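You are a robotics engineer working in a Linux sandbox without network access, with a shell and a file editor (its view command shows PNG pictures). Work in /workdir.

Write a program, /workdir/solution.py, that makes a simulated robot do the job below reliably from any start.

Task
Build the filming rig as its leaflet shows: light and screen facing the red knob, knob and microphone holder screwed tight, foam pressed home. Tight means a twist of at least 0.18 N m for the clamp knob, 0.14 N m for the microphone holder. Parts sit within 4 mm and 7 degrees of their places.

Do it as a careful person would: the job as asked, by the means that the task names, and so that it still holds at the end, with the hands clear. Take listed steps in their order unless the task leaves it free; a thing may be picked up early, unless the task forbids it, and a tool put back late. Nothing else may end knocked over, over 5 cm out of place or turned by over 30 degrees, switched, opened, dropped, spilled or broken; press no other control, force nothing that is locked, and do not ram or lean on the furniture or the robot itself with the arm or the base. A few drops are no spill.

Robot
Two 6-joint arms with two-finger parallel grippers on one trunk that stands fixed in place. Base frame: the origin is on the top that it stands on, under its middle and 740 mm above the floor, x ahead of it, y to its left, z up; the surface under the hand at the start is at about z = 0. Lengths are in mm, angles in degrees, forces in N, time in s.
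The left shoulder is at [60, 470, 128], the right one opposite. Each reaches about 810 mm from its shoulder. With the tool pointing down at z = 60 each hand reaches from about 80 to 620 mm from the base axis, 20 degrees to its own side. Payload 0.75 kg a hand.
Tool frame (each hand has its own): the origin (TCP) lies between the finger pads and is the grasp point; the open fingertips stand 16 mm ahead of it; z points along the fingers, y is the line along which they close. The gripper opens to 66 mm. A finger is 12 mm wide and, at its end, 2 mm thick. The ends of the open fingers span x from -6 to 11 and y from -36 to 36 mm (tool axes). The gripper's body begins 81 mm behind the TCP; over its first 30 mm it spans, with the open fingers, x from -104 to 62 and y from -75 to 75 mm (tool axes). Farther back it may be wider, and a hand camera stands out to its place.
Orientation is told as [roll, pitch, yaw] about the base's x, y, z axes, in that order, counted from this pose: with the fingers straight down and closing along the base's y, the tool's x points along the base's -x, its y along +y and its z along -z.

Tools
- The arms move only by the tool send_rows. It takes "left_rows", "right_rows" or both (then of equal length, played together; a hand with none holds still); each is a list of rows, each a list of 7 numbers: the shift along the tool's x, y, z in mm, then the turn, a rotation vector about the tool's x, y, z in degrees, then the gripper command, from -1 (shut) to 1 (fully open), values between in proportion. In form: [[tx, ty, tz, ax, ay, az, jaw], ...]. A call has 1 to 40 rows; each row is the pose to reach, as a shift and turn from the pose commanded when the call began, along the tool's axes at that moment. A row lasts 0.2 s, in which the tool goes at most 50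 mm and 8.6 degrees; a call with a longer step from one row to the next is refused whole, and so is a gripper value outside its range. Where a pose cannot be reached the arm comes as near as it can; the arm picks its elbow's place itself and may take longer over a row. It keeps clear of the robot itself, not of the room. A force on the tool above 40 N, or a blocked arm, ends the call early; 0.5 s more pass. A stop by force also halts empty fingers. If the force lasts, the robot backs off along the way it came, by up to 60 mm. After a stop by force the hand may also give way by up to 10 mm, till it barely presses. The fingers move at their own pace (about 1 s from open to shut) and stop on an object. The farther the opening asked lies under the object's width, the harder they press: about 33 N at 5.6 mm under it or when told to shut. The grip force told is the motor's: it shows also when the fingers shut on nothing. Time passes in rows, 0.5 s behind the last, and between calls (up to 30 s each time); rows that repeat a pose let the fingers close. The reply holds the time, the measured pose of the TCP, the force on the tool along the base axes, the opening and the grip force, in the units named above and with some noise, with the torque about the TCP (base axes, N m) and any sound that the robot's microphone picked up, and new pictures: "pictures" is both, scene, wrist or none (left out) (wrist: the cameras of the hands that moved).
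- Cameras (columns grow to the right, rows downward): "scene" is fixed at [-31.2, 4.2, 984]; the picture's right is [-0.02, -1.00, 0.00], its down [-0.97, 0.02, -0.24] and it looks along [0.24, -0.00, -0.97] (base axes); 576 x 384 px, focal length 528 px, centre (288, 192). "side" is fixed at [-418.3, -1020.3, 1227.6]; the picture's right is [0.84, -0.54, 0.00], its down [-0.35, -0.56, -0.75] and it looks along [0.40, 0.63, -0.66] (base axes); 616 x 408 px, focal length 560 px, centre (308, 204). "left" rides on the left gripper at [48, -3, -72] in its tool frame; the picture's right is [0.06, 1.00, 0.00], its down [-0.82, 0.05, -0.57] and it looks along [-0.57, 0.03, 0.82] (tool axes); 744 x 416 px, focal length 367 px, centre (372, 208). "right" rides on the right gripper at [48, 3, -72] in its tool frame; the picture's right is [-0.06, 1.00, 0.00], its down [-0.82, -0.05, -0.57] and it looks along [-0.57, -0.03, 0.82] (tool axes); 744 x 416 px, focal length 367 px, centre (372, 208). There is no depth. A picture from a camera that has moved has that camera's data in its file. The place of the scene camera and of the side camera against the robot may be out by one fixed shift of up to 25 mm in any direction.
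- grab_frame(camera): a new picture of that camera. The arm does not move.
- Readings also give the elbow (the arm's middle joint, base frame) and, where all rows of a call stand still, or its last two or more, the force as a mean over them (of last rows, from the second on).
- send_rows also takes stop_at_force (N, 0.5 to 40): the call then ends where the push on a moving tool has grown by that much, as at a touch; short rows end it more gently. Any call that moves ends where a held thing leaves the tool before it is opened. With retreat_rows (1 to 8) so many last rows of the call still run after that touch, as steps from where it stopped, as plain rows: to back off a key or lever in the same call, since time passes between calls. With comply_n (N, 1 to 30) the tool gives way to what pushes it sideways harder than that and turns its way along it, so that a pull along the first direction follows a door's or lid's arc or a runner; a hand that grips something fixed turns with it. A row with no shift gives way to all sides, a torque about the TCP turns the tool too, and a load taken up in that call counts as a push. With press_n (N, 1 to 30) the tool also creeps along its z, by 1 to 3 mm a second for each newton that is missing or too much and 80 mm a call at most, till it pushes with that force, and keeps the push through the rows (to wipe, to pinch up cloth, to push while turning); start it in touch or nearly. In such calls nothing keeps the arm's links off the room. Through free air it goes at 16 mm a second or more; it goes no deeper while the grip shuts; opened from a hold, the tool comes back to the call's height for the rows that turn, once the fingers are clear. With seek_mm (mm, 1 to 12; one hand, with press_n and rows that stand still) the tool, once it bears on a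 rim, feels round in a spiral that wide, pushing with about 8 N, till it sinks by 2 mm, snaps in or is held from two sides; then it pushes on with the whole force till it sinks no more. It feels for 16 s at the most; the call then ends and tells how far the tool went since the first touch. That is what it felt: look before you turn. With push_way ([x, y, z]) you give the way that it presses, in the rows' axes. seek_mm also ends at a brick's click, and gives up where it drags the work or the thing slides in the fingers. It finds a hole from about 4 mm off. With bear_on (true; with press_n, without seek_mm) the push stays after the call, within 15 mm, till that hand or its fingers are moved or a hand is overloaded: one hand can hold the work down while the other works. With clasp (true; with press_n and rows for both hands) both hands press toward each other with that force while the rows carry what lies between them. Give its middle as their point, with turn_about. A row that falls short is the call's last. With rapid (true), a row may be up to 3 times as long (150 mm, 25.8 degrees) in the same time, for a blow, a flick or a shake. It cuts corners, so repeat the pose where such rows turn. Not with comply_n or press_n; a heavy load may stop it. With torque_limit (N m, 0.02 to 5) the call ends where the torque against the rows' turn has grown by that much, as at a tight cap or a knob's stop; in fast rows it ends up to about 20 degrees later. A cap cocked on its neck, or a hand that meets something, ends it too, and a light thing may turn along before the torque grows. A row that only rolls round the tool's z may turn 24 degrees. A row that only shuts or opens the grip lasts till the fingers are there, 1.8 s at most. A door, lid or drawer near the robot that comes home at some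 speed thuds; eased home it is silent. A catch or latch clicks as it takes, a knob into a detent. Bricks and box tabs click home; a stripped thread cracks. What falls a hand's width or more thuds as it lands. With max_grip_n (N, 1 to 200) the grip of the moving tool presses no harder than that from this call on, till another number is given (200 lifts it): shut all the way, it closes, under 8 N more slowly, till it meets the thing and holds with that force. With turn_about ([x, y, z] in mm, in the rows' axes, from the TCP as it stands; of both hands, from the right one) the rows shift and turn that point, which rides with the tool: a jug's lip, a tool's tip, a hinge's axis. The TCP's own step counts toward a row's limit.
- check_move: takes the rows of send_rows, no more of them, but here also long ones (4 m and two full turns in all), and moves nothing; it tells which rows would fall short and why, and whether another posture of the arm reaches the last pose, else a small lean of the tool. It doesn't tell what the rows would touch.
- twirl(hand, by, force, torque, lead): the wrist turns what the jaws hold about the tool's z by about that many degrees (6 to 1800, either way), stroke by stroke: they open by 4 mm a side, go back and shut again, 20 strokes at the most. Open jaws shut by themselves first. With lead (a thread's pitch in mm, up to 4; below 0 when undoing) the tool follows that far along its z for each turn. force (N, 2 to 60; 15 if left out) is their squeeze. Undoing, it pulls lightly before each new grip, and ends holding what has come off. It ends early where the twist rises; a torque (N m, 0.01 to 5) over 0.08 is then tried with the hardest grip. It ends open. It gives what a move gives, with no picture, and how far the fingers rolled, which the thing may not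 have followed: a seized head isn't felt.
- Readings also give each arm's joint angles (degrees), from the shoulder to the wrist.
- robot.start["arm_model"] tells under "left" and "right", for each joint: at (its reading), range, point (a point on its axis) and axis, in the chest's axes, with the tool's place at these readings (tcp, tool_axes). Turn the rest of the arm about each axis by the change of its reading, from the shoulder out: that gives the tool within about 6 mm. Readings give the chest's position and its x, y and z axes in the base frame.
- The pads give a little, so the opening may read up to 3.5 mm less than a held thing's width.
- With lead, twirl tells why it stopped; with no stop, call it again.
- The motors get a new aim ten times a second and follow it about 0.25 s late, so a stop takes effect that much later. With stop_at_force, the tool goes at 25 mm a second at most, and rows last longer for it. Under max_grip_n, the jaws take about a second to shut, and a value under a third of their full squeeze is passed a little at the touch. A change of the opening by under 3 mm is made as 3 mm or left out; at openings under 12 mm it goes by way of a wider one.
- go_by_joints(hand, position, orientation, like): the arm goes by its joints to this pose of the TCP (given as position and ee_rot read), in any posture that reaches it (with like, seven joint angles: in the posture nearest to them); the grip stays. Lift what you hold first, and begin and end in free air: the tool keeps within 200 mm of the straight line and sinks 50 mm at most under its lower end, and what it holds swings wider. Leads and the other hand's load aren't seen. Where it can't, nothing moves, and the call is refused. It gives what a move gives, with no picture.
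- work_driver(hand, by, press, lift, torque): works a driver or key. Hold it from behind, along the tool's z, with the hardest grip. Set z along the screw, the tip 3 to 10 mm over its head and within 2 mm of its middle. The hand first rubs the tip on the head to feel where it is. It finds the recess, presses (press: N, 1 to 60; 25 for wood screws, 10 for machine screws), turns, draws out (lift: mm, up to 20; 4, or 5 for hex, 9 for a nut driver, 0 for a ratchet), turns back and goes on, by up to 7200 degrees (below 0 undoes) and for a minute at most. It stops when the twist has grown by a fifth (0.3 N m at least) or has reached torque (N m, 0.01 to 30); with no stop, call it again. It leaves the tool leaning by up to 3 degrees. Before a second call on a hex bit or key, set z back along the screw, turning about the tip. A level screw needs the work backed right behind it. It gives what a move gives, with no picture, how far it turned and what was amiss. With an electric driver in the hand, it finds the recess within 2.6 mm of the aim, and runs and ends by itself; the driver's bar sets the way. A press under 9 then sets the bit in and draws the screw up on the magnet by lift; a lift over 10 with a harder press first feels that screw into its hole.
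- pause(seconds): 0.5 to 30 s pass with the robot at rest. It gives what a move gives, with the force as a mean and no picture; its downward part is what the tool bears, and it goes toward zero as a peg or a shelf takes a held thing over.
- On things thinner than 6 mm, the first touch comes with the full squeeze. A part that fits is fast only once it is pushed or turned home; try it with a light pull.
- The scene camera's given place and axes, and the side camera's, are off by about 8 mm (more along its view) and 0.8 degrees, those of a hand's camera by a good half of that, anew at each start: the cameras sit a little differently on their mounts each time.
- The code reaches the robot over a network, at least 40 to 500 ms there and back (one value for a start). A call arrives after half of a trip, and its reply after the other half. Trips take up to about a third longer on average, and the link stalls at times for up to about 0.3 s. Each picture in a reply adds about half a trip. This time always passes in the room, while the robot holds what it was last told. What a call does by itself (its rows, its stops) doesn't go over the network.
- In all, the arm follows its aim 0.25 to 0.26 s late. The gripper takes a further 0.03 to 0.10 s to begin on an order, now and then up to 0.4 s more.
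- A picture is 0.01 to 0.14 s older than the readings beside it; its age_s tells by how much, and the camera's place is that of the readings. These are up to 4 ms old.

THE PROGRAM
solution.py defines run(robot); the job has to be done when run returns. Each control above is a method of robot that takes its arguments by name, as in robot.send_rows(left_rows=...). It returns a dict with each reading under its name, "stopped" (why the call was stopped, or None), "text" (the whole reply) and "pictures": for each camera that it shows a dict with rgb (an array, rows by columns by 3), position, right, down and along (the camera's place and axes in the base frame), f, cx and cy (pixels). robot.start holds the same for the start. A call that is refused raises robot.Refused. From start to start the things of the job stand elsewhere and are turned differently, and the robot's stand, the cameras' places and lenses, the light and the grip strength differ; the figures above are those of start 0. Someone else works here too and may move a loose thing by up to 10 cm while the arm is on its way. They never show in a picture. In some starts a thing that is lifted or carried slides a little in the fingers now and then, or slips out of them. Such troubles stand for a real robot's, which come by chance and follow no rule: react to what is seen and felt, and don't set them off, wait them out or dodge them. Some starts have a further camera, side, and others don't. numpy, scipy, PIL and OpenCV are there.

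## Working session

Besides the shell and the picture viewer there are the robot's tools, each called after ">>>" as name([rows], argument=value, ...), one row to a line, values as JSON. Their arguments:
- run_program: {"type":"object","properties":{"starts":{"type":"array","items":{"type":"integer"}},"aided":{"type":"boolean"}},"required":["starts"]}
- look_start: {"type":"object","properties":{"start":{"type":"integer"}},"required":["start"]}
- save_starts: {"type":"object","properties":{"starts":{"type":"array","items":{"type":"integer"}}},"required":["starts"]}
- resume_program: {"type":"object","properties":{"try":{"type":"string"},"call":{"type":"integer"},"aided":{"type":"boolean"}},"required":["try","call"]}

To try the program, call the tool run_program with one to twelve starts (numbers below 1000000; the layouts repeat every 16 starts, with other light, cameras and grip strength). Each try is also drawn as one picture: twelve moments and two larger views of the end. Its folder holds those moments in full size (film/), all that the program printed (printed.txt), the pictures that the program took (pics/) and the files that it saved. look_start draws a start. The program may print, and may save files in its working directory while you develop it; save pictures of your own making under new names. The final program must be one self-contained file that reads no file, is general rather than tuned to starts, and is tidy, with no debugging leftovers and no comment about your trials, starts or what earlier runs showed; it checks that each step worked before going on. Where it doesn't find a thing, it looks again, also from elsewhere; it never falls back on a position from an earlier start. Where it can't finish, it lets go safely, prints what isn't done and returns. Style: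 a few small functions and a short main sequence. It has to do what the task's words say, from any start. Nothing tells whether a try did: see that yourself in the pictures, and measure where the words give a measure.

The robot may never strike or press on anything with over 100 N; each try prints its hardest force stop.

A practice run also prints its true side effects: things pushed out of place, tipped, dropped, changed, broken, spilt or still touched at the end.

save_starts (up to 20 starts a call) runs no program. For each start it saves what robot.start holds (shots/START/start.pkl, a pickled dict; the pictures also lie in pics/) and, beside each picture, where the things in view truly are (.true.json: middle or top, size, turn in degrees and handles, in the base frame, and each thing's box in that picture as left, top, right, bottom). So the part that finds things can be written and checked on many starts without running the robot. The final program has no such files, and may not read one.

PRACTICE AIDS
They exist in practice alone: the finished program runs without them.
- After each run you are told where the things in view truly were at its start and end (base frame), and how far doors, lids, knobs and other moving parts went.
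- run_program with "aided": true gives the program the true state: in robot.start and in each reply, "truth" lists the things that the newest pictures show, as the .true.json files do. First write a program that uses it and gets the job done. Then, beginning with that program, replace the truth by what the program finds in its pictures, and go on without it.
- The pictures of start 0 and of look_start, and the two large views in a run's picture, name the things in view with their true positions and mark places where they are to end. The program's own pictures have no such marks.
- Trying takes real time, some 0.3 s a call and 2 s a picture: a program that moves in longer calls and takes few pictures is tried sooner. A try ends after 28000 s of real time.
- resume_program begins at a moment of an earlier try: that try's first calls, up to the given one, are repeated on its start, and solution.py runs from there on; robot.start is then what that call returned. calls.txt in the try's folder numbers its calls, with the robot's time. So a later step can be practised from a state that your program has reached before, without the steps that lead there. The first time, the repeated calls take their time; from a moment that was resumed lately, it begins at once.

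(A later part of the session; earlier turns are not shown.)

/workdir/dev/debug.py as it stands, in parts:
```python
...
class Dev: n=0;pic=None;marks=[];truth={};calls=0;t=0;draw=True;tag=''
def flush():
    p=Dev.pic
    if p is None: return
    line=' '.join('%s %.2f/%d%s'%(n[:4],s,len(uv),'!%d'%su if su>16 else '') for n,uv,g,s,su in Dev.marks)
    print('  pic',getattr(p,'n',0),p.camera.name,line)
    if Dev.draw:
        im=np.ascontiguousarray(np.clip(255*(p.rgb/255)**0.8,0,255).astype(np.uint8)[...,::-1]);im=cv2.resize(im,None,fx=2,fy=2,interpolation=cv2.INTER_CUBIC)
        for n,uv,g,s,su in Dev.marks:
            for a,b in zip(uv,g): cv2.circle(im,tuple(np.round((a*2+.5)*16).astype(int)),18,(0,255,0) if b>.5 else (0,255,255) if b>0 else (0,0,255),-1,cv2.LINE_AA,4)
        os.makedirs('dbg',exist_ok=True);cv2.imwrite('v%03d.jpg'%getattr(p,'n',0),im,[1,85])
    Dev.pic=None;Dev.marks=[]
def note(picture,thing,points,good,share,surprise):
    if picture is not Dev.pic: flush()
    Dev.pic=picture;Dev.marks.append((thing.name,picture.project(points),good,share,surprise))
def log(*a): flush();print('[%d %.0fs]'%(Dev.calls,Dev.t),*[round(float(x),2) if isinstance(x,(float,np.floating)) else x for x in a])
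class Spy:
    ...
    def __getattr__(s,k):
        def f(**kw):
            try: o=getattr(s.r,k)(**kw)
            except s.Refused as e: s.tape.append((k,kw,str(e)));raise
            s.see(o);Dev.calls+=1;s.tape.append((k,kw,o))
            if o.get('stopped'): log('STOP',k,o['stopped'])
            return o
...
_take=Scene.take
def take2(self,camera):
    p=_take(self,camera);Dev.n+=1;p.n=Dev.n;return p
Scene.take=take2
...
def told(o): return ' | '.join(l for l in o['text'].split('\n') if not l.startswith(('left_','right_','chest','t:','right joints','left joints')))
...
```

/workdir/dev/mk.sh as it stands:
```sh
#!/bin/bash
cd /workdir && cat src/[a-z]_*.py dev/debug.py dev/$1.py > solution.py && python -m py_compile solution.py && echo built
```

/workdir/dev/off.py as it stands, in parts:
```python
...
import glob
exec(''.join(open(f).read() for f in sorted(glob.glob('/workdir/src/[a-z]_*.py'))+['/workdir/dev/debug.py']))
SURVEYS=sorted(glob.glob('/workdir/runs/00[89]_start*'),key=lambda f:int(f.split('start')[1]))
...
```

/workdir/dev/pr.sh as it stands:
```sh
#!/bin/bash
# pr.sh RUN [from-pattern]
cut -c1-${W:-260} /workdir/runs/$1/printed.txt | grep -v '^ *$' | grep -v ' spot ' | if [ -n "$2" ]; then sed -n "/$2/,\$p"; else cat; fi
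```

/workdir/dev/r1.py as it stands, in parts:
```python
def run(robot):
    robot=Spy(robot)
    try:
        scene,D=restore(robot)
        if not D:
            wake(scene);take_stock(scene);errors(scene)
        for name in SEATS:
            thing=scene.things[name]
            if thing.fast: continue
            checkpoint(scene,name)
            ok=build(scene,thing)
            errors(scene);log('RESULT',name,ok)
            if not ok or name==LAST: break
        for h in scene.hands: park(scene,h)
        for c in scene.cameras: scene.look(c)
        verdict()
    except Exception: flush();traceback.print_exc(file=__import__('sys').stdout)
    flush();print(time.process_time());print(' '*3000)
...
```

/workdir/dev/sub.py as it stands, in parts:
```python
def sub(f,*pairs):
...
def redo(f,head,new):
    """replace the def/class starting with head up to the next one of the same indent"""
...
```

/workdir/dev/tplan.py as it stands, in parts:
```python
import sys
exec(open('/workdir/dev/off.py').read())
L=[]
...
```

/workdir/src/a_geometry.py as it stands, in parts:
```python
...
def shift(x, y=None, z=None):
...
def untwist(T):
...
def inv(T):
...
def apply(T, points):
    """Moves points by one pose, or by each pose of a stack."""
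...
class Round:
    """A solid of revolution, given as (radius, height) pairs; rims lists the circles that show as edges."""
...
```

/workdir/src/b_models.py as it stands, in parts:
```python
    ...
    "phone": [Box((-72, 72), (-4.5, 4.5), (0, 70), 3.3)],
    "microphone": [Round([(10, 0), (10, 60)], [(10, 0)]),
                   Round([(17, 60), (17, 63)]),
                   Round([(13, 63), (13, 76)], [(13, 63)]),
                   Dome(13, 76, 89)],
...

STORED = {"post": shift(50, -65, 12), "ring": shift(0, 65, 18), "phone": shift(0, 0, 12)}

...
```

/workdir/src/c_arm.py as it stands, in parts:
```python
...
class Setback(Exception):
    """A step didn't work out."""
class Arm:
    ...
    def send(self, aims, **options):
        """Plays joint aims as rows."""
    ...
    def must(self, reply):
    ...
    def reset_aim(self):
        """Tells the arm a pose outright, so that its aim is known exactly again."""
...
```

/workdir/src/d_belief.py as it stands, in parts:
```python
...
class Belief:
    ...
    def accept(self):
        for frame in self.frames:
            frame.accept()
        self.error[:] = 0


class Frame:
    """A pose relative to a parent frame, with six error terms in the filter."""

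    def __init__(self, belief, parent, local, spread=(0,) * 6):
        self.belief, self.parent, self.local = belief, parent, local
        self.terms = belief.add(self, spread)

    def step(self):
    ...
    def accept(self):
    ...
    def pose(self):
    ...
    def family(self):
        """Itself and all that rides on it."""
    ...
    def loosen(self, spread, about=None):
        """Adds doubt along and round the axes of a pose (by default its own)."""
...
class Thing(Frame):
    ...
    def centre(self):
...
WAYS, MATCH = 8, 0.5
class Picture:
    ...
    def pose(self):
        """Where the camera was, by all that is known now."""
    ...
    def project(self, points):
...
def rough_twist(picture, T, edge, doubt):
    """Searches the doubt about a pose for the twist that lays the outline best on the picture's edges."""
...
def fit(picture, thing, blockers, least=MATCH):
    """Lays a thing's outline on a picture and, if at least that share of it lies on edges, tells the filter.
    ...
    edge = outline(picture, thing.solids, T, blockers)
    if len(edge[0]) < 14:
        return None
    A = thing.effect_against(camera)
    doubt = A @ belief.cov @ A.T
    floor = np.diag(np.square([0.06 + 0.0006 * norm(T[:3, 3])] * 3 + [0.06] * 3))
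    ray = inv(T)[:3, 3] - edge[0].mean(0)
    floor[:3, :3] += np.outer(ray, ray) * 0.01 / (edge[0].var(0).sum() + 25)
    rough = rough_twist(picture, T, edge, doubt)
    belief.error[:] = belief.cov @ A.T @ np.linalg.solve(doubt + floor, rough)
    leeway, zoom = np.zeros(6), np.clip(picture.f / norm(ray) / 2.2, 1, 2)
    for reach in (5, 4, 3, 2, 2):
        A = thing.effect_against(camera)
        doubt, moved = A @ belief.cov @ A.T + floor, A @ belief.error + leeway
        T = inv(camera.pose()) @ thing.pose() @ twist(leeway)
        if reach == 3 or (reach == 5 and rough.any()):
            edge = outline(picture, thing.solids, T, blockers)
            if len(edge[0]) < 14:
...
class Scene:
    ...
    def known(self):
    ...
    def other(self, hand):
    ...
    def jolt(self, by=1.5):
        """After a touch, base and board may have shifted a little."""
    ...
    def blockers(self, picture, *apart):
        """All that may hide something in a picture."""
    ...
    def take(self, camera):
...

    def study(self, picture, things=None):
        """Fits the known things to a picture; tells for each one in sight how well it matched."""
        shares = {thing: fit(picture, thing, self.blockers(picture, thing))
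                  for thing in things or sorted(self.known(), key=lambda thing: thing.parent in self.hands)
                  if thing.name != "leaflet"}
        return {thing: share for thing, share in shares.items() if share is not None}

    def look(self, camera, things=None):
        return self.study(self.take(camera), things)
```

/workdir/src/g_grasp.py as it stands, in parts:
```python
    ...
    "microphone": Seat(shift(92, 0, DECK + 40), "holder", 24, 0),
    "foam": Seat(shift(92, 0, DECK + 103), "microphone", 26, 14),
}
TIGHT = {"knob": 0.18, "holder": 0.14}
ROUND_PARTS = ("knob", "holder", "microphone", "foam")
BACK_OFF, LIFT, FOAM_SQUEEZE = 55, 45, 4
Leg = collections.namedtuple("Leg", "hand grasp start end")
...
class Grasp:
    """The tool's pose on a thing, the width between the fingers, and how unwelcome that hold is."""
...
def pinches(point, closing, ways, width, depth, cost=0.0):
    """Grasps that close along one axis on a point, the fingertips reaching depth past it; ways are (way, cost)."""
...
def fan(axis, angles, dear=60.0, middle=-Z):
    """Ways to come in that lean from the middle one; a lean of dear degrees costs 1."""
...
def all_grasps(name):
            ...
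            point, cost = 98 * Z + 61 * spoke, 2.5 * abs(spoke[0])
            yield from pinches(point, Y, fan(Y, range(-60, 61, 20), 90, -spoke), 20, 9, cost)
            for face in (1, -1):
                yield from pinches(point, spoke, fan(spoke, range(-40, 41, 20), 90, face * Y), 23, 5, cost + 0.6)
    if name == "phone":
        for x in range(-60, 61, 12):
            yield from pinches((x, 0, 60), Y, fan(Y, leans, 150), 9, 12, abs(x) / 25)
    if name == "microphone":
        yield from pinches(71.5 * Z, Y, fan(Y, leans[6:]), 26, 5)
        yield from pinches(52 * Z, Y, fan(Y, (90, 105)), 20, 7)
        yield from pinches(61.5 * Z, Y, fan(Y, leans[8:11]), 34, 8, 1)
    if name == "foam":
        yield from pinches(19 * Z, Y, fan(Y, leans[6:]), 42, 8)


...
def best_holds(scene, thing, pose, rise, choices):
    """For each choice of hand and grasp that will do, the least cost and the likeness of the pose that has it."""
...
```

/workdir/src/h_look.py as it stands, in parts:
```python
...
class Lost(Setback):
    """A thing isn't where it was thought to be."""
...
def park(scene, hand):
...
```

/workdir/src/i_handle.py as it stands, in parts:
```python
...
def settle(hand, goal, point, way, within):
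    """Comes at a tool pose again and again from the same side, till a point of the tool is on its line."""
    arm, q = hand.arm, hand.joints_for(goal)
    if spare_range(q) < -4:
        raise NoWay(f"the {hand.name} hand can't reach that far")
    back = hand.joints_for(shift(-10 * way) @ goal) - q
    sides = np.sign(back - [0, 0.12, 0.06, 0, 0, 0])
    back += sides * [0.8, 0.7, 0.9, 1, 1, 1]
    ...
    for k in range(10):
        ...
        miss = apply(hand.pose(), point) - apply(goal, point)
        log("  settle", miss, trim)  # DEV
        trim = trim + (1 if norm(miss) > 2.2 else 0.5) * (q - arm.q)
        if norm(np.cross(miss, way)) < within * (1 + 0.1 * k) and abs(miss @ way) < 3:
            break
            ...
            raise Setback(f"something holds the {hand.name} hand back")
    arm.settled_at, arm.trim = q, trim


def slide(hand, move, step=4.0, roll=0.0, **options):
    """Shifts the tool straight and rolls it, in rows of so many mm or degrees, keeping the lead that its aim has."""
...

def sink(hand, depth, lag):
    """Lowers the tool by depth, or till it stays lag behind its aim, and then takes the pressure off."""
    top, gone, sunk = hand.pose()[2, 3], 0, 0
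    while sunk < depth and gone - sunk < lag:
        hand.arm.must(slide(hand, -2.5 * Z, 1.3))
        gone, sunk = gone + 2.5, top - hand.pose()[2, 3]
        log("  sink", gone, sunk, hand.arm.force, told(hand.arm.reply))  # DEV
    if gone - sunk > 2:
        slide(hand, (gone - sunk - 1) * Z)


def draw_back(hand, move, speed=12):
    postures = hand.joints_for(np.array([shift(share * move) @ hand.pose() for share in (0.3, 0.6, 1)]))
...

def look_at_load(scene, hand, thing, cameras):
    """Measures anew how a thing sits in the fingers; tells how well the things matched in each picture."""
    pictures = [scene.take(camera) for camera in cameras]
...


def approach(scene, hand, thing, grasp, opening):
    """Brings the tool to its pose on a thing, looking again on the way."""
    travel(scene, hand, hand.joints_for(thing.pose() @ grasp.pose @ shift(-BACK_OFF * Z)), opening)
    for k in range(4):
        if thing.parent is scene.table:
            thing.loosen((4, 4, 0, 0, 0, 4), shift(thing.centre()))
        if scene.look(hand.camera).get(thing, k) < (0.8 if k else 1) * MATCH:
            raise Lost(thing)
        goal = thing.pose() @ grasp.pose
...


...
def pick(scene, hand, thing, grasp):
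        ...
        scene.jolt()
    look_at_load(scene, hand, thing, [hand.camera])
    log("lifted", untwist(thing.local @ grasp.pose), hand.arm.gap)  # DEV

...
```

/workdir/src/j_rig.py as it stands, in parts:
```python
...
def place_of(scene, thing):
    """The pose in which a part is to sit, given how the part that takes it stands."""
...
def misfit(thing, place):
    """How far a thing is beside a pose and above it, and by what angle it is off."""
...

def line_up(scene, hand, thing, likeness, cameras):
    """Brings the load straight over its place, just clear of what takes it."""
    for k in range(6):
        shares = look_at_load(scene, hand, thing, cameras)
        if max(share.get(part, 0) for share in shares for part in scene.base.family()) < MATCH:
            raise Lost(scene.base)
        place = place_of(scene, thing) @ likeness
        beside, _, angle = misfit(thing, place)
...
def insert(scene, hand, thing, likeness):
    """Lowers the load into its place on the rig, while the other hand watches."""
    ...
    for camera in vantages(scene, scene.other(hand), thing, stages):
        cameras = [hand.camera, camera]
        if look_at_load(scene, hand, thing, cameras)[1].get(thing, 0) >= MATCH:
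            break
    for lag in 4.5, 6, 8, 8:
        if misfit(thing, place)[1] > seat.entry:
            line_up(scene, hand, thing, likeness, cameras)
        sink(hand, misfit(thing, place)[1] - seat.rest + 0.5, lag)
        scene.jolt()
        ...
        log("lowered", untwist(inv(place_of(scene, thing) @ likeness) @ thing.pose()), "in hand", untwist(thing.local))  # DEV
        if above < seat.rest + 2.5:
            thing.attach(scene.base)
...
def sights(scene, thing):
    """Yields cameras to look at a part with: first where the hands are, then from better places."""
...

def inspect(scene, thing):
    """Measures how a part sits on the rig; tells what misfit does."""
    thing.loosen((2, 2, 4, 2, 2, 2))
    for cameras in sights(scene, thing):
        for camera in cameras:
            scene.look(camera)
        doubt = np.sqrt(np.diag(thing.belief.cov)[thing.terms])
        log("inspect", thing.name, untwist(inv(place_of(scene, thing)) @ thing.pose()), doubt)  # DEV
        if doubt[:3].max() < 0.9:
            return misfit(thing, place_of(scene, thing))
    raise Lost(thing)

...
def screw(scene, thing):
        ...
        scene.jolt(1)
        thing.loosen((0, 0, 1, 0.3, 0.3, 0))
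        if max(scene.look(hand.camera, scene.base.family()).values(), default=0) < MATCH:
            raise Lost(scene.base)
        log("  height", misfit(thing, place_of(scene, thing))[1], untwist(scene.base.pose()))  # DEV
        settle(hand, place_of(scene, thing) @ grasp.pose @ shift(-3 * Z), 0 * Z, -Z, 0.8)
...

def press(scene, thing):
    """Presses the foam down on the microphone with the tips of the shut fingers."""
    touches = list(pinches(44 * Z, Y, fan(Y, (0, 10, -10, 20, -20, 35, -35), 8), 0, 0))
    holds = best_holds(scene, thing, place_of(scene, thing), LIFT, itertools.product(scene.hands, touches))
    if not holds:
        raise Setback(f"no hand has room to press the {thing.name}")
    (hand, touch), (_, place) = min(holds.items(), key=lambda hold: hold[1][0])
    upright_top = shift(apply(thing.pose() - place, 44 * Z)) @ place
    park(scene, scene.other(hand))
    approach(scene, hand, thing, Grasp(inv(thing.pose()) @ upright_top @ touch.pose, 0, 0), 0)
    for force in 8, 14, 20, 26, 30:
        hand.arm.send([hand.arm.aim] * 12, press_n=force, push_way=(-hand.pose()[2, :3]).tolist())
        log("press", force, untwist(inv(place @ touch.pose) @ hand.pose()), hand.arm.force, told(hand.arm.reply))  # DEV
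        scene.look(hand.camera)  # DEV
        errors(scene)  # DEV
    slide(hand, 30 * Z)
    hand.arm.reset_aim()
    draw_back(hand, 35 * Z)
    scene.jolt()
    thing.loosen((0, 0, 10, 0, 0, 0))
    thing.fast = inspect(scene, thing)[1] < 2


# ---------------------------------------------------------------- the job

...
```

View /workdir/view/m.png

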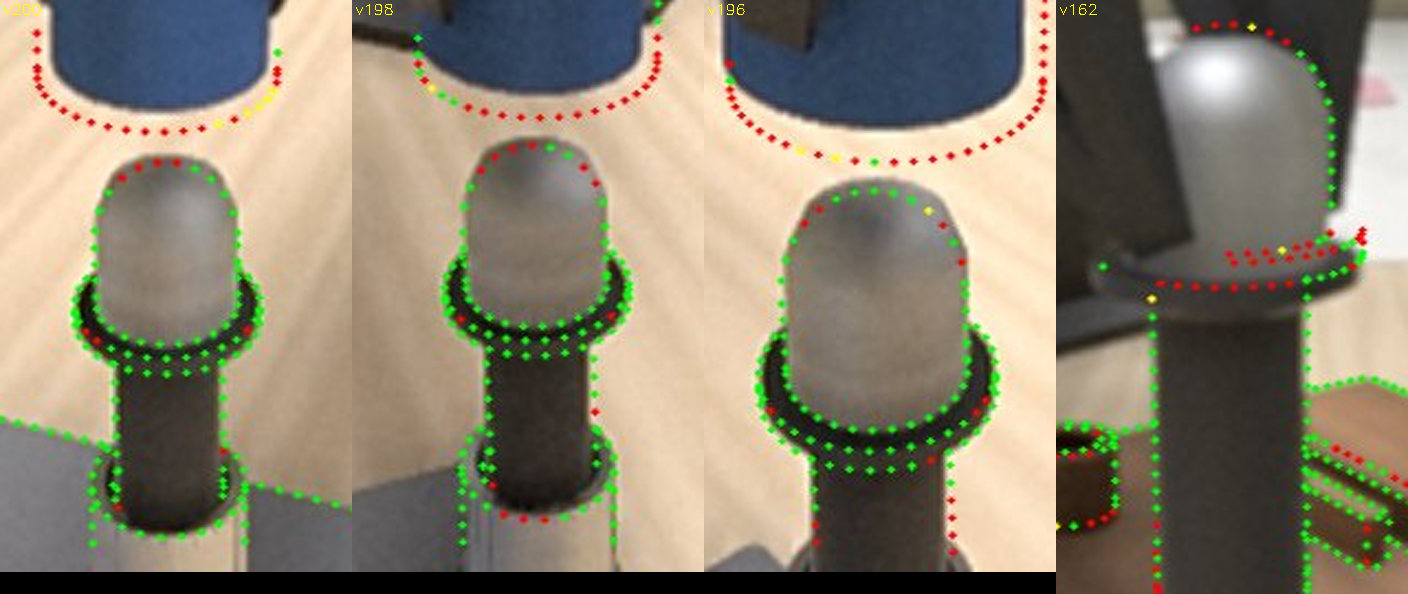

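```bash
cd /workdir
cat > /tmp/ed.py <<'E'
import sys;sys.path.insert(0,'/workdir/dev')
from sub import *
sub('b','''[Round([(10, 0), (10, 60)], [(10, 0)]),
                   Round([(17, 60), (17, 63)]),
                   Round([(13, 63), (13, 76)], [(13, 63)]),''','''[Round([(10, 0), (10, 58.5)], [(10, 0)]),
                   Round([(17, 58.5), (17, 61.5)]),
                   Round([(13, 61.5), (13, 76)], [(13, 61.5)]),''','STORED =','ROUND_PARTS = ("knob", "holder", "microphone", "foam")\nSTORED =')
sub('g','ROUND_PARTS = ("knob", "holder", "microphone", "foam")\n','','DECK + 103), "microphone", 26, 14)','DECK + 102), "microphone", 27, 4)','55, 45, 4','55, 45, 7',
 'pinches(71.5 * Z','pinches(70.5 * Z','pinches(52 * Z','pinches(50 * Z','pinches(61.5 * Z','pinches(60 * Z')
sub('d','''            frame.accept()
        self.error[:] = 0
''','''            frame.accept()
        self.error[:] = 0

    def save(self):
        return self.cov.copy(), [dict(vars(frame)) for frame in self.frames]

    def restore(self, saved):
        self.cov = saved[0].copy()
        for frame, state in zip(self.frames, saved[1]):
            vars(frame).update(state)
''','''    rough = rough_twist(picture, T, edge, doubt)
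''','''    shows = np.array([1, 1, 1, 1, 1, thing.name not in ROUND_PARTS])
    rough = rough_twist(picture, T, edge, doubt * np.outer(shows, shows))
''')
redo('d','def study(','''
    def study(self, picture, things=None):
        """Fits things (by default all) to a picture; tells for each one in sight how well it matched."""
        shares = {thing: fit(picture, thing, self.blockers(picture, thing))
                  for thing in (self.known() if things is None else things) if thing.name != "leaflet"}
        return {thing: share for thing, share in shares.items() if share is not None}
''')
redo('d','def look(','''
    def measure(self, thing, cameras, spread, about=None):
        """Looks at a thing that may have moved by a spread, or by several times that, and keeps the best fit.

        Tells how well each thing in sight matched, in the picture where it matched best.
        """
        pictures, belief = [self.take(camera) for camera in cameras], thing.belief
        shares = [self.study(picture, [other for other in self.known() if other is not thing]) for picture in pictures]
        before, trials = belief.save(), []
        for scale, ordered in itertools.product((1, 3, 7), itertools.permutations(pictures)):
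            belief.restore(before)
            thing.loosen(scale * np.array(spread), about)
            own = [self.study(picture, [thing]) for picture in ordered]
            found = [share[thing] for share in own if share]
            trials.append((sum(found) - 0.012 * scale, own, belief.save()))
            if min(found, default=1) > 0.85:
                break
        _, own, after = max(trials, key=first)
        belief.restore(after)
        noted(pictures, thing, trials)  # DEV
        return {seen: max(share.get(seen, 0) for share in shares + own) for seen in set().union(*shares, *own)}
''')
redo('i','def look_at_load(','''
def look_at_load(scene, thing, cameras):
    """Measures anew how a thing sits in the fingers."""
    shares = scene.measure(thing, cameras, (1.7, 0.15, 1.7, 0.4, 4, 0.4), thing.parent.pose())
    if shares.get(thing, 0) < MATCH:
        raise Lost(thing)
    return shares
''')
redo('i','def sink(','''
def sink(hand, depth, lag):
    """Lowers the tool by depth, or till it presses on something and stays lag behind its aim; then it eases off."""
    top, gone, sunk, forces = hand.pose()[2, 3], 0, 0, [hand.arm.force[2]]
    while sunk < depth and gone - sunk < lag and forces[-1] - np.median(forces) < 2 * lag:
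        hand.arm.must(slide(hand, -2.5 * Z, 1.3))
        gone, sunk = gone + 2.5, top - hand.pose()[2, 3]
        forces.append(hand.arm.force[2])
    log("  sink", depth, gone, sunk, np.round(forces), told(hand.arm.reply))  # DEV
    if gone - sunk > 2:
        slide(hand, (gone - sunk - 1) * Z)
''')
sub('i','''        if thing.parent is scene.table:
            thing.loosen((4, 4, 0, 0, 0, 4), shift(thing.centre()))
        if scene.look(hand.camera).get(thing, k) < (0.8 if k else 1) * MATCH:
''','''        if scene.measure(thing, [hand.camera], spread, shift(thing.centre())).get(thing, k) < (0.8 if k else 1) * MATCH:
''','''    for k in range(4):
''','''    spread = np.array((3, 3, 0, 0, 0, 4)) * (thing.parent is scene.table)
    for k in range(4):
''','''    look_at_load(scene, hand, thing, [hand.camera])
    log("lifted''','''    look_at_load(scene, thing, [hand.camera])
    log("lifted''','look_at_load(scene, hand, thing, [hand.camera])\n    settle','look_at_load(scene, thing, [hand.camera])\n    settle',
'''        log("  settle", miss, trim)  # DEV
''','','''    arm.settled_at, arm.trim = q, trim
''','''    log("  settle", k + 1, miss, trim)  # DEV
    arm.settled_at, arm.trim = q, trim
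''')
sub('j','''        shares = look_at_load(scene, hand, thing, cameras)
        if max(share.get(part, 0) for share in shares for part in scene.base.family()) < MATCH:
            raise Lost(scene.base)
''','''        need_rig(scene, look_at_load(scene, thing, cameras))
''','def line_up(','''def need_rig(scene, shares):
    if max(shares.get(part, 0) for part in scene.base.family()) < MATCH:
        raise Lost(scene.base)


def line_up(''','''        cameras = [hand.camera, camera]
        if look_at_load(scene, hand, thing, cameras)[1].get(thing, 0) >= MATCH:
            break
''','''        cameras = [camera, hand.camera]
        with contextlib.suppress(Lost):
            look_at_load(scene, thing, [camera])
            break
''','seat.rest + 0.5, lag)','seat.rest - 1.2, lag)','''        look_at_load(scene, hand, thing, cameras)
        above''','''        look_at_load(scene, thing, cameras)
        above''','above < seat.rest + 2.5','above < 0.7 * seat.rest + 0.3 * seat.entry + 0.7','look_at_load(scene, hand, thing, [hand.camera])','look_at_load(scene, thing, [hand.camera])',
'''        thing.loosen((0, 0, 1, 0.3, 0.3, 0))
        if max(scene.look(hand.camera, scene.base.family()).values(), default=0) < MATCH:
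            raise Lost(scene.base)
''','''        need_rig(scene, scene.measure(thing, [hand.camera], (0, 0, 1, 0.3, 0.3, 0)))
''')
redo('j','def inspect(','''
def inspect(scene, thing):
    """Measures how a part sits on the rig; tells what misfit does."""
    for cameras in sights(scene, thing):
        share = scene.measure(thing, cameras, (1.5, 1.5, 2, 1.5, 1.5, 1.5)).get(thing, 0)
        doubt = np.sqrt(np.diag(thing.belief.cov)[thing.terms])
        log("inspect", thing.name, untwist(inv(place_of(scene, thing)) @ thing.pose()), doubt)  # DEV
        if share >= MATCH and doubt[:3].max() < 0.9:
            return misfit(thing, place_of(scene, thing))
    raise Lost(thing)
''')
redo('j','def press(','''
def press(scene, thing):
    """Presses the foam down on the microphone with the shut fingers, harder and harder till it snaps home."""
    touches = pinches(44 * Z, Y, fan(Y, (0, 10, -10, 20, -20, 35, -35), 8), 0, 0)
    holds = best_holds(scene, thing, place_of(scene, thing), LIFT, itertools.product(scene.hands, touches))
    if not holds:
        raise Setback(f"no hand has room to press the {thing.name}")
    (hand, touch), (_, place) = min(holds.items(), key=lambda hold: hold[1][0])
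    log("press with", hand.name, untwist(touch.pose))  # DEV
    place = shift(apply(thing.pose() - place, 44 * Z)) @ place
    park(scene, scene.other(hand))
    approach(scene, hand, thing, Grasp(inv(thing.pose()) @ place @ touch.pose, 0, 0), 0)
    for force in 10, 17, 23, 29:
        reply = hand.arm.send([hand.arm.aim] * 12, press_n=force, push_way=(-hand.pose()[2, :3]).tolist())
        log("press", force, untwist(inv(place @ touch.pose) @ hand.pose()), hand.arm.force, told(hand.arm.reply))  # DEV
        if "snap" in reply["text"] or reply["stopped"]:
            break
    pressed = "snap" in reply["text"] or hand.arm.force[2] > 28
    slide(hand, 35 * Z)
    hand.arm.reset_aim()
    draw_back(hand, 30 * Z)
    scene.jolt()
    thing.fast = pressed and inspect(scene, thing)[1] < 2.5
''')
sub('dev/r1.py','scene.look(c)','scene.study(scene.take(c))')
redo('dev/debug.py','def flush(','''
def flush():
    for p,marks in Dev.pics.items():
        line=' '.join('%s %.2f/%d%s'%(n[:4],s,len(uv),'!%d'%su if su>16 else '') for n,(uv,g,s,su,T) in marks.items())
        print('  pic',getattr(p,'n',0),p.camera.name,line)
        if Dev.draw:
            im=np.ascontiguousarray(np.clip(255*(p.rgb/255)**0.8,0,255).astype(np.uint8)[...,::-1]);im=cv2.resize(im,None,fx=2,fy=2,interpolation=cv2.INTER_LINEAR)
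            for n,(uv,g,s,su,T) in marks.items():
                for a,b in zip(uv,g): cv2.circle(im,tuple(np.round((a*2+.5)*16).astype(int)),18,(0,255,0) if b>.5 else (0,255,255) if b>0 else (0,0,255),-1,cv2.LINE_AA,4)
            cv2.imwrite('v%03d.jpg'%getattr(p,'n',0),im,[1,80])
            with open('fits.pkl','ab') as f: pickle.dump((getattr(p,'n',0),p.camera.name,float(p.rgb.sum(dtype=float)),p.f,marks),f)
    Dev.pics={}
''')
redo('dev/debug.py','def note(','''
Dev.pics={}
def note(picture,thing,points,good,share,surprise):
    Dev.pics.setdefault(picture,{})[thing.name]=(picture.project(points).astype(np.float32),good.astype(np.float16),share,surprise,inv(picture.camera.pose())@thing.pose())
def noted(pictures,thing,trials):
    if len(trials)>1:
        own=max(trials,key=first)[1]
        for p in pictures:
            B=thing.belief;S=B.save();fit(p,thing,Dev.scene.blockers(p,thing));B.restore(S)
        flush();print('  trials',*['/'.join('%.2f'%s[thing] for s in t[1] if s) for t in trials])
    flush()
''')
sub('dev/debug.py','p=_take(self,camera);','Dev.scene=self;p=_take(self,camera);',"            if o.get('stopped'): log('STOP',k,o['stopped'])","            if o.get('stopped'): log('STOP',k,o['stopped'][:110])\n            if 'heard' in o.get('text',''): log('HEARD',told(o)[-60:])")
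sub('dev/off.py','Dev.pic=None;Dev.marks=[]','Dev.pics={}')
E
python /tmp/ed.py; dev/mk.sh r1
cat > dev/sum.sh <<'E'
#!/bin/bash
# sum.sh RUNPREFIX : setbacks and verdicts
for d in $(ls -d /workdir/runs/$1_start* | sort -V); do echo "== $(basename $d) $(grep -c 'RESULT.*True' $d/printed.txt)/8"; grep -E "SETBACK|RESULT.*False|VERDICT|Error|Exception|HEARD|STOP" $d/printed.txt | grep -v "torque\|heard: snap" | cut -c1-${W:-230} | head -${N:-9}; done
E
chmod +x dev/sum.sh; df -h /workdir | tail -1
```

```text
built
/dev/vda        252G  3.5G   78G   5% /
```

>>> run_program(starts=[1,2,3,4], aided=true)

```text
start 1: the program ran to its end; ended at 454 s after 219 calls; force stops 0; side effects: none; picture: runs/023_start1/film.png
truly, at the start (base frame, mm): filming rig base middle [328.0, -37.0, 22.0], turned -80.0 degrees; square post middle [304.0, 176.0, 60.0], turned -90.0 degrees; ring light middle [434.0, 226.0, 104.0], turned -90.0 degrees; phone cradle middle [214.0, -368.0, 17.0], turned -113.0 degrees; phone middle [369.0, 226.0, 47.0], turned -90.0 degrees; microphone middle [211.0, 200.0, 45.0], turned -52.0 degrees; clamp knob middle [478.0, -185.0, 13.0], turned -105.0 degrees; microphone holder middle [309.0, -279.0, 14.0], turned 2.0 degrees; foam cover middle [173.0, -195.0, 21.0], turned 72.0 degrees; parts board middle [369.0, 226.0, 20.0], turned -90.0 degrees; leaflet middle [616.0, -215.0, 133.0], turned -89.0 degrees
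truly, at the end (base frame, mm): filming rig base middle [328.0, -37.0, 22.0], turned -80.0 degrees; square post middle [304.0, 176.0, 60.0], turned -90.0 degrees; ring light middle [434.0, 226.0, 104.0], turned -90.0 degrees; phone cradle middle [294.0, -13.0, 33.0], turned -80.0 degrees; phone middle [369.0, 226.0, 47.0], turned -90.0 degrees; microphone middle [211.0, 200.0, 45.0], turned -52.0 degrees; clamp knob middle [272.0, -17.0, 35.0], turned -100.0 degrees; microphone holder middle [309.0, -279.0, 14.0], turned 2.0 degrees; foam cover middle [173.0, -195.0, 21.0], turned 72.0 degrees; parts board middle [369.0, 226.0, 20.0], turned -90.0 degrees; leaflet middle [616.0, -215.0, 133.0], turned -89.0 degrees

start 2: the program ran to its end; ended at 467 s after 216 calls; force stops 0; side effects: none; picture: runs/023_start2/film.png
truly, at the start (base frame, mm): filming rig base middle [212.0, -42.0, 22.0], turned -2.0 degrees; square post middle [261.0, 107.0, 60.0], turned -83.0 degrees; ring light middle [384.0, 172.0, 104.0], turned -83.0 degrees; phone cradle middle [439.0, -15.0, 17.0], turned -10.0 degrees; phone middle [320.0, 164.0, 47.0], turned -83.0 degrees; microphone middle [198.0, 269.0, 45.0], turned 75.0 degrees; clamp knob middle [402.0, -123.0, 13.0], turned 176.0 degrees; microphone holder middle [423.0, -282.0, 14.0], turned 118.0 degrees; foam cover middle [246.0, -198.0, 21.0], turned 3.0 degrees; parts board middle [320.0, 164.0, 20.0], turned -83.0 degrees; leaflet middle [618.0, -152.0, 133.0], turned -88.0 degrees
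truly, at the end (base frame, mm): filming rig base middle [212.0, -42.0, 22.0], turned -2.0 degrees; square post middle [261.0, 107.0, 60.0], turned -83.0 degrees; ring light middle [384.0, 172.0, 104.0], turned -83.0 degrees; phone cradle middle [181.0, -71.0, 33.0], turned -2.0 degrees; phone middle [320.0, 164.0, 47.0], turned -83.0 degrees; microphone middle [198.0, 269.0, 45.0], turned 75.0 degrees; clamp knob middle [180.0, -93.0, 35.0], turned 132.0 degrees; microphone holder middle [423.0, -282.0, 14.0], turned 118.0 degrees; foam cover middle [246.0, -198.0, 21.0], turned 3.0 degrees; parts board middle [320.0, 164.0, 20.0], turned -83.0 degrees; leaflet middle [618.0, -152.0, 133.0], turned -88.0 degrees

start 3: the program ran to its end; ended at 486 s after 245 calls; force stops 0; side effects: none; picture: runs/023_start3/film.png
truly, at the start (base frame, mm): filming rig base middle [375.0, -47.0, 22.0], turned 92.0 degrees; square post middle [391.0, 168.0, 60.0], turned -72.0 degrees; ring light middle [499.0, 256.0, 104.0], turned -72.0 degrees; phone cradle middle [299.0, -250.0, 17.0], turned -154.0 degrees; phone middle [437.0, 236.0, 47.0], turned -72.0 degrees; microphone middle [202.0, 245.0, 45.0], turned 104.0 degrees; clamp knob middle [109.0, -232.0, 13.0], turned 163.0 degrees; microphone holder middle [244.0, 61.0, 14.0], turned 54.0 degrees; foam cover middle [391.0, -248.0, 21.0], turned -143.0 degrees; parts board middle [437.0, 236.0, 20.0], turned -72.0 degrees; leaflet middle [628.0, -158.0, 133.0], turned -89.0 degrees
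truly, at the end (base frame, mm): filming rig base middle [375.0, -47.0, 22.0], turned 92.0 degrees; square post middle [391.0, 168.0, 60.0], turned -72.0 degrees; ring light middle [499.0, 256.0, 104.0], turned -72.0 degrees; phone cradle middle [405.0, -76.0, 33.0], turned 92.0 degrees; phone middle [437.0, 236.0, 47.0], turned -72.0 degrees; microphone middle [202.0, 245.0, 45.0], turned 104.0 degrees; clamp knob middle [428.0, -75.0, 35.0], turned -106.0 degrees; microphone holder middle [244.0, 61.0, 14.0], turned 54.0 degrees; foam cover middle [391.0, -248.0, 21.0], turned -143.0 degrees; leaflet middle [628.0, -158.0, 133.0], turned -89.0 degrees; parts board middle [437.0, 236.0, 20.0], turned -72.0 degrees; label feeder middle [260.0, 808.0, 38.0], turned -90.0 degrees

start 4: the program ran to its end; ended at 221 s after 97 calls; force stops 0; side effects: rig knob is still touched; picture: runs/023_start4/film.png
truly, at the start (base frame, mm): filming rig base middle [328.0, 12.0, 22.0], turned -179.0 degrees; square post middle [380.0, 169.0, 60.0], turned -88.0 degrees; ring light middle [509.0, 223.0, 104.0], turned -88.0 degrees; phone cradle middle [239.0, -199.0, 17.0], turned -128.0 degrees; phone middle [444.0, 221.0, 47.0], turned -88.0 degrees; microphone middle [223.0, 194.0, 45.0], turned 148.0 degrees; clamp knob middle [319.0, -350.0, 13.0], turned 63.0 degrees; microphone holder middle [380.0, -164.0, 14.0], turned 93.0 degrees; foam cover middle [426.0, -287.0, 21.0], turned 131.0 degrees; parts board middle [444.0, 221.0, 20.0], turned -88.0 degrees; leaflet middle [612.0, -156.0, 133.0], turned -96.0 degrees
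truly, at the end (base frame, mm): filming rig base middle [328.0, 12.0, 22.0], turned -179.0 degrees; square post middle [380.0, 169.0, 60.0], turned -88.0 degrees; ring light middle [509.0, 223.0, 104.0], turned -88.0 degrees; phone cradle middle [358.0, 42.0, 33.0], turned -179.0 degrees; phone middle [444.0, 221.0, 47.0], turned -88.0 degrees; microphone middle [223.0, 194.0, 45.0], turned 148.0 degrees; clamp knob middle [356.0, 64.0, 48.0], turned -57.0 degrees; microphone holder middle [380.0, -164.0, 14.0], turned 93.0 degrees; foam cover middle [426.0, -287.0, 21.0], turned 131.0 degrees; parts board middle [444.0, 221.0, 20.0], turned -88.0 degrees; leaflet middle [612.0, -156.0, 133.0], turned -96.0 degrees
```

```bash
cd /workdir; dev/sum.sh 023; W=190 dev/pr.sh 023_start1 "CHECKPOINT cradle" | grep -v "pic " | head -90;  W=190 dev/pr.sh 023_start4 "CHECKPOINT knob" | tail -42
```

```text
== 023_start1 1/8
== 023_start2 1/8
== 023_start3 1/8
== 023_start4 1/8
[45 127s] CHECKPOINT cradle
[45 127s] plan cradle 12 17 [2.6] 2.57
[45 127s] leg right [ -3.   59.2  29.5 180.    0.    0. ] [269.14 -13.38  15.3 ]
[48 133s]   settle 1 [ 0.37 -0.24  0.03] [-0.01  0.02 -0.01  0.08  0.05 -0.15]
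[50 136s] at grasp [ 0.02 -0.63 -0.6   0.18  0.06  0.3 ] [ 0.8 -0.1  5.4]
[51 137s] gripped cradle 3.6 5 32.7
[53 139s] lifted [-0.65 -0.02  0.3   0.08  0.08  0.16] 3.6
[54 144s] vantage left 21 0.93 [216.51  17.38 109.08]
[58 150s] hover [ 0.37  0.63 37.1   0.33 -0.12 -0.37] in hand [   2.08   59.03   30.11 -179.67   -0.46   -0.13]
[62 160s]   settle 4 [0.08 0.42 0.33] [-0.12 -0.04 -0.14  0.26  0.13 -0.16]
[64 160s] hover [ 0.68 -0.02 24.11  0.08 -0.03 -0.26] in hand [   2.33   59.06   29.95 -179.68   -0.5    -0.01]
[74 172s]   sink 22.91 25.0 23.23 [3. 3. 3. 4. 3. 4. 3. 4. 4. 4. 4.] 
[76 172s] lowered [ 0.59 -0.05  1.08 -0.1   0.43 -0.05] in hand [   2.19   59.04   29.81 -179.71   -0.47   -0.25]
  trials 0.77/0.86 0.79/0.75 0.76/0.86 0.86/0.75 0.77/0.86 0.81/0.80
[80 176s] inspect cradle [ 0.52 -0.43  0.33  0.11  0.13 -0.04] [0.23 0.22 0.23 0.15 0.19 0.13]
[80 176s] errors base [-3.  2. -0.] crad [-4.  2. -0.] boar [-6.  3.  0.] post [-5.  3. -1.] ring [-5.  3. -1.] phon [-5.  3. -0.] knob [-4.  4. -0.] hold [-3.  3. -0.] micr [-5.  4. -1.] fo
[80 176s] RESULT cradle True
[81 179s] CHECKPOINT knob
[81 179s] plan knob 9 20 [3.] 3.01
[81 179s] leg right [  0.    0.   24.5   0.  180.    0. ] [268.3  -14.47  21.3 ]
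[86 193s]   settle 1 [-0.31  0.45  0.21] [-0.03  0.07 -0.1  -0.02  0.12  0.02]
[88 195s] at grasp [ 0.52  0.65  0.26  0.01 -0.14 -1.3 ] [2.  0.1 4.3]
[89 196s] gripped knob 25.8 27 32.8
[91 199s] lifted [-1.35 -0.14 -1.1   0.05  0.54  0.25] 25.8
[92 203s] vantage left 15 2.44 [191.56  71.85 129.75]
[96 208s] hover [ 0.23 -0.05 31.54 -0.07 -0.41 -0.01] in hand [  -1.54   -0.15   24.03    0.38 -179.66    0.  ]
[100 218s]   settle 4 [-0.03 -0.54  0.37] [-0.08  0.15 -0.33  0.14  0.26 -0.12]
[102 218s] hover [-0.68 -0.1  18.54  0.2  -0.03 -0.23] in hand [  -1.4    -0.11   23.84    0.38 -179.62    0.11]
[107 224s]   sink 11.34 12.5 12.09 [3. 3. 3. 3. 3. 4.] 
[109 224s] lowered [-0.51  0.52  6.39  0.03  0.4  -0.23] in hand [  -1.24   -0.05   23.93    0.34 -179.2    -0.09]
[113 228s] inspect knob [-0.21 -0.71  6.35 -0.05  0.22 -0.23] [0.29 0.26 0.27 0.46 0.47 2.21]
[113 228s] screw left 5600.0 -140 140
[118 244s]   settle 1 [0.75 0.22 0.35] [-0.04 -0.15  0.31  0.01 -0.33 -0.07]
[120 246s] at grasp [-0.77 -0.46  0.25 -0.21 -0.3  -0.05] [ 1.1 -2.9  3.1]
[123 257s] stroke 25.2 138.88 0.47 -0.07 [ 0.7 -0.9  6.9] 49.32
[126 263s]   height 5.69 [325.74 -34.85  -0.7    0.     0.   -79.77]
[128 267s]   settle 2 [ 0.03  0.47 -0.54] [-0.06  0.11 -0.15 -0.12  0.04 -0.01]
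[131 278s] stroke 24.1 139.18 0.68 -0.05 [-1.7  2.6  3.1] 46.09
[134 283s]   height 4.86 [325.66 -34.68  -0.7    0.     0.   -79.7 ]
[137 290s]   settle 3 [ 0.71  0.59 -0.59] [-0.13  0.18 -0.37 -0.14  0.26 -0.16]
[140 301s] stroke 25.8 139.49 0.29 -0.06 [-1.8  2.4  4.7] 46.37
[143 306s]   height 4.15 [325.61 -34.71  -0.7    0.     0.   -79.75]
[145 311s]   settle 2 [ 0.4   0.34 -0.98] [-0.1   0.05 -0.18 -0.09  0.15 -0.2 ]
[148 322s] stroke 25.2 139.61 0.24 -0.04 [ 0.7 -3.3  5. ] 45.73
[151 328s]   height 3.32 [325.72 -34.63  -0.7    0.     0.   -79.74]
[153 332s]   settle 2 [0.1  0.33 0.92] [-0.06  0.18 -0.39 -0.16  0.23 -0.03]
[156 343s] stroke 25.2 139.4 0.38 -0.01 [ 1.9 -5.6 12.8] 47.96
[159 349s]   height 2.59 [325.58 -34.64  -0.7    0.     0.   -79.76]
[163 358s]   settle 4 [-0.02 -0.53  0.93] [-0.12  0.08 -0.28 -0.11  0.16 -0.15]
[166 369s] stroke 25.5 139.59 0.31 -0.07 [ 0.1 -0.1  4.4] 47.51
[169 374s]   height 1.91 [325.69 -34.72  -0.7    0.     0.   -79.74]
[170 376s]   settle 1 [-0.53 -0.49  0.12] [-0.1   0.06 -0.24 -0.06  0.14 -0.1 ]
[173 387s] stroke 25.8 139.6 0.14 -0.03 [ 1.2 -5.3  6.8] 46.72
[176 393s]   height 1.08 [325.55 -34.78  -0.7    0.     0.   -79.78]
[177 395s]   settle 1 [ 0.03 -0.32  1.18] [-0.09  0.08 -0.15 -0.06  0.06 -0.09]
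[180 405s] STOP send_rows stopped in row 33 (left hand): the torque grew by the amount asked; the commanded pose is now the measured one
[180 405s] stroke 25.2 83.09 0.0 0.34 [-1.6  3.2 -1.9] 48.72
[181 406s]   nip 82.49 1.6 0.08 0.08 
[182 407s]   nip 82.56 2.53 -0.13 -0.13 
[183 408s]   nip 82.98 3.11 -0.27 -0.27 
[184 410s]   nip 83.67 3.42 -0.36 -0.36 
[185 411s]   nip 84.7 3.39 -0.35 -0.35 
[186 412s]   nip 85.67 3.42 -0.43 -0.43 
[190 418s]   height 0.53 [325.69 -34.66  -0.7    0.     0.   -79.7 ]
[192 423s]   settle 2 [-0.34  0.02  0.58] [-0.06  1.18  0.18  0.01  0.11  1.88]
[195 426s] STOP send_rows stopped in row 3 (left hand): the torque grew by the amount asked; the commanded pose is now the measured one
[195 426s] stroke 25.5 -137.23 0.0 0.26 [-2.3  6.  -1.1] 45.83
[196 427s]   nip -137.81 1.58 0.01 0.01 
[197 428s]   nip -137.63 2.4 -0.22 -0.22 
[198 430s]   nip -136.41 2.18 -0.2 -0.2 
[199 431s]   nip -135.52 2.29 -0.18 -0.18 
[200 432s]   nip -134.6 2.37 -0.19 -0.19 
[201 433s]   nip -133.71 2.48 -0.22 -0.22 
[205 437s]   height 0.51 [325.87 -34.67  -0.7    0.     0.   -79.68]
[207 441s]   settle 2 [-0.05 -0.42  0.42] [-0.06  1.23  0.13 -0.13  0.21  1.61]
[210 445s] STOP send_rows stopped in row 3 (left hand): the torque grew by the amount asked; the commanded pose is now the measured one
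[210 445s] stroke 25.2 -131.31 0.0 0.3 [-1.6  4.3 -1. ] 46.85
[211 446s]   nip -131.51 1.2 0.08 0.08 
[212 447s]   nip -131.51 2.2 -0.11 -0.11 
[213 448s]   nip -131.09 2.79 -0.31 -0.31 
[214 449s]   nip -130.42 3.11 -0.32 -0.32 
[215 450s]   nip -129.03 2.72 -0.34 -0.34 
[216 452s]   nip -128.72 3.41 -0.36 -0.36 
Traceback (most recent call last):
  File "solution.py", line 1946, in run
    ok=build(scene,thing)
  File "solution.py", line 1835, in build
    install(scene, thing)
    ~~~~~~~^^^^^^^^^^^^^^
  File "solution.py", line 1802, in install
[87 201s] at grasp [ 0.73  0.02 -0.42 -0.03  0.1   0.16] [1.1 2.1 3.5]
[88 203s] gripped knob 26.0 27 20.8
  pic 33 right foam 0.93/60 knob 0.97/129
[90 205s] lifted [ 0.38  0.2  -0.43  0.87 -2.37 -0.22] 26.0
[91 212s] vantage left 40 2.5 [289.28 142.02 127.36]
  pic 34 left base 0.91/250 crad 0.90/223 boar 0.97/72 post 0.95/99 ring 0.57/28 phon 0.91/23 hold 0.86/34 foam 1.00/15 knob 0.98/57
  pic 35 left base 0.92/255 crad 0.89/225 boar 0.92/76 post 0.95/99 ring 0.62/28 phon 0.91/23 hold 0.88/34 foam 1.00/15 knob 0.98/51
  pic 36 right base 0.97/317!19 crad 0.91/287 knob 0.98/130
[95 217s] hover [ 0.25  0.24 35.16  0.84  1.49  0.02] in hand [ -3.18  -0.02  29.71   0.32 164.02   0.26]
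Traceback (most recent call last):
  File "solution.py", line 1946, in run
    ok=build(scene,thing)
  File "solution.py", line 1835, in build
    install(scene, thing)
    ~~~~~~~^^^^^^^^^^^^^^
  File "solution.py", line 1800, in install
    bring(scene, thing)
    ~~~~~^^^^^^^^^^^^^^
  File "solution.py", line 1677, in bring
    insert(scene, hand, thing, likeness)
    ~~~~~~^^^^^^^^^^^^^^^^^^^^^^^^^^^^^^
  File "solution.py", line 1649, in insert
    line_up(scene, hand, thing, likeness, cameras)
    ~~~~~~~^^^^^^^^^^^^^^^^^^^^^^^^^^^^^^^^^^^^^^^
  File "solution.py", line 1633, in line_up
    settle(hand, goal, thing.local[:3, 3], -Z, 0.5)
    ~~~~~~^^^^^^^^^^^^^^^^^^^^^^^^^^^^^^^^^^^^^^^^^
  File "solution.py", line 1490, in settle
    arm.must(arm.send(path + trim))
             ~~~~~~~~^^^^^^^^^^^^^
  File "solution.py", line 488, in send
    reply = self.robot.send_rows(**{self.name + "_rows": rows.tolist()}, **options)
  File "solution.py", line 1881, in f
    try: o=getattr(s.r,k)(**kw)
           ~~~~~~~~~~~~~~^^^^^^
Refused: row 1 steps farther than a row can; nothing moved
28.340476298
```

```bash
cd /workdir && for s in 2 3; do W=120 dev/pr.sh 023_start$s "CHECKPOINT knob" | grep -E "gripped|nip|Error|Refused| 0.0 0" | cut -d']' -f2 | tr '\n' ';'; echo; done; W=150 dev/pr.sh 023_start1 Traceback | tail -14; grep -h gripped runs/023*/printed.txt
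```

```text
 gripped knob 25.8 27 27.3; stroke 25.3 96.62 0.0 0.23 [-0.1  2.2  0.3;   nip 96.62 1.0 -0.08 -0.08 ;   nip 96.72 1.91 -0.21 -0.21 ;   nip 97.61 2.02 -0.32 -0.32 ;   nip 98.21 2.42 -0.35 -0.35 ;   nip 99.32 2.3 -0.34 -0.34 ;   nip 100.11 2.52 -0.37 -0.37 ; stroke 25.3 -135.2 0.0 0.26 [-1.5  0.8 -0.2;   nip -135.19 1.0 0.03 0.03 ;   nip -135.3 2.1 -0.23 -0.23 ;   nip -135.1 2.9 -0.34 -0.34 ;   nip -133.72 2.53 -0.34 -0.34 ;   nip -133.1 2.9 -0.27 -0.27 ;   nip -132.0 2.8 -0.28 -0.28 ; stroke 25.3 -131.59 0.0 0.2 [ 0.5  2.4 -0.1;   nip -131.79 1.2 0.02 0.03 ;   nip -131.68 2.08 -0.21 -0.21 ;   nip -131.48 2.88 -0.27 -0.27 ;   nip -130.3 2.71 -0.31 -0.31 ;   nip -129.5 2.91 -0.35 -0.35 ;   nip -128.3 2.71 -0.37 -0.36 ;);Refused: row 1 steps farther than a row can; nothing moved;
 gripped knob 25.7 27 31.8; stroke 25.1 72.12 0.0 0.33 [ 0.2 -0.3  3. ;   nip 71.92 1.2 0.1 0.1 ;   nip 71.92 2.2 -0.08 -0.08 ;   nip 72.09 3.02 -0.33 -0.33 ;   nip 72.99 3.12 -0.35 -0.35 ;   nip 74.11 3.01 -0.35 -0.36 ;   nip 75.11 3.01 -0.39 -0.39 ; stroke 25.1 -135.4 0.0 0.39 [-0.9 -0.7 -0.5;   nip -135.7 1.3 0.11 0.1 ;   nip -135.7 2.3 -0.12 -0.12 ;   nip -135.5 3.1 -0.33 -0.34 ;   nip -134.48 3.08 -0.37 -0.37 ;   nip -133.89 3.49 -0.35 -0.36 ;   nip -132.78 3.38 -0.39 -0.39 ; stroke 25.1 -133.3 0.0 0.41 [-1.   0.2 -0.3;   nip -133.6 1.3 0.15 0.14 ;   nip -133.6 2.3 -0.06 -0.06 ;   nip -133.19 2.89 -0.28 -0.29 ;   nip -132.47 3.17 -0.35 -0.35 ;   nip -131.69 3.39 -0.38 -0.39 ;   nip -130.78 3.48 -0.43 -0.42 ; stroke 25.1 -132.3 0.0 0.43 [-5.5 -3.9 -4. ;   nip -132.6 1.3 0.12 0.11 ;   nip -132.6 2.3 -0.13 -0.14 ;   nip -132.27 2.97 -0.26 -0.26 ;   nip -131.49 3.19 -0.29 -0.3 ;   nip -130.49 3.19 -0.37 -0.37 ;   nip -129.69 3.39 -0.45 -0.45 ; stroke 25.1 -130.59 0.0 0.38 [-3.  -2.1 -1.2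;   nip -130.89 1.3 0.08 0.07 ;   nip -130.89 2.3 -0.09 -0.09 ;   nip -130.69 3.1 -0.32 -0.32 ;   nip -129.6 3.01 -0.43 -0.42 ;   nip -128.51 2.92 -0.42 -0.42 ;   nip -127.6 3.0 -0.48 -0.48 ;);Refused: row 1 steps farther than a row can; nothing moved;
    return arm.send(arm.aim + wrap(q - arm.q) + np.outer(shares * roll, ROLL), **options)
           ~~~~~~~~^^^^^^^^^^^^^^^^^^^^^^^^^^^^^^^^^^^^^^^^^^^^^^^^^^^^^^^^^^^^^^^^^^^^^^
  File "solution.py", line 488, in send
    reply = self.robot.send_rows(**{self.name + "_rows": rows.tolist()}, **options)
  File "solution.py", line 1881, in f
    try: o=getattr(s.r,k)(**kw)
           ~~~~~~~~~~~~~~^^^^^^
           ~~~~~~~~~~~~^^
Refused: row 1 steps farther than a row can; nothing moved
35.316301785
[51 137s] gripped cradle 3.6 5 32.7
[89 196s] gripped knob 25.8 27 32.8
[52 147s] gripped cradle 3.7 5 27.0
[92 211s] gripped knob 25.8 27 27.3
[52 140s] gripped cradle 3.6 5 31.9
[88 202s] gripped knob 25.7 27 31.8
[51 143s] gripped cradle 3.8 5 20.6
[88 203s] gripped knob 26.0 27 20.8
```

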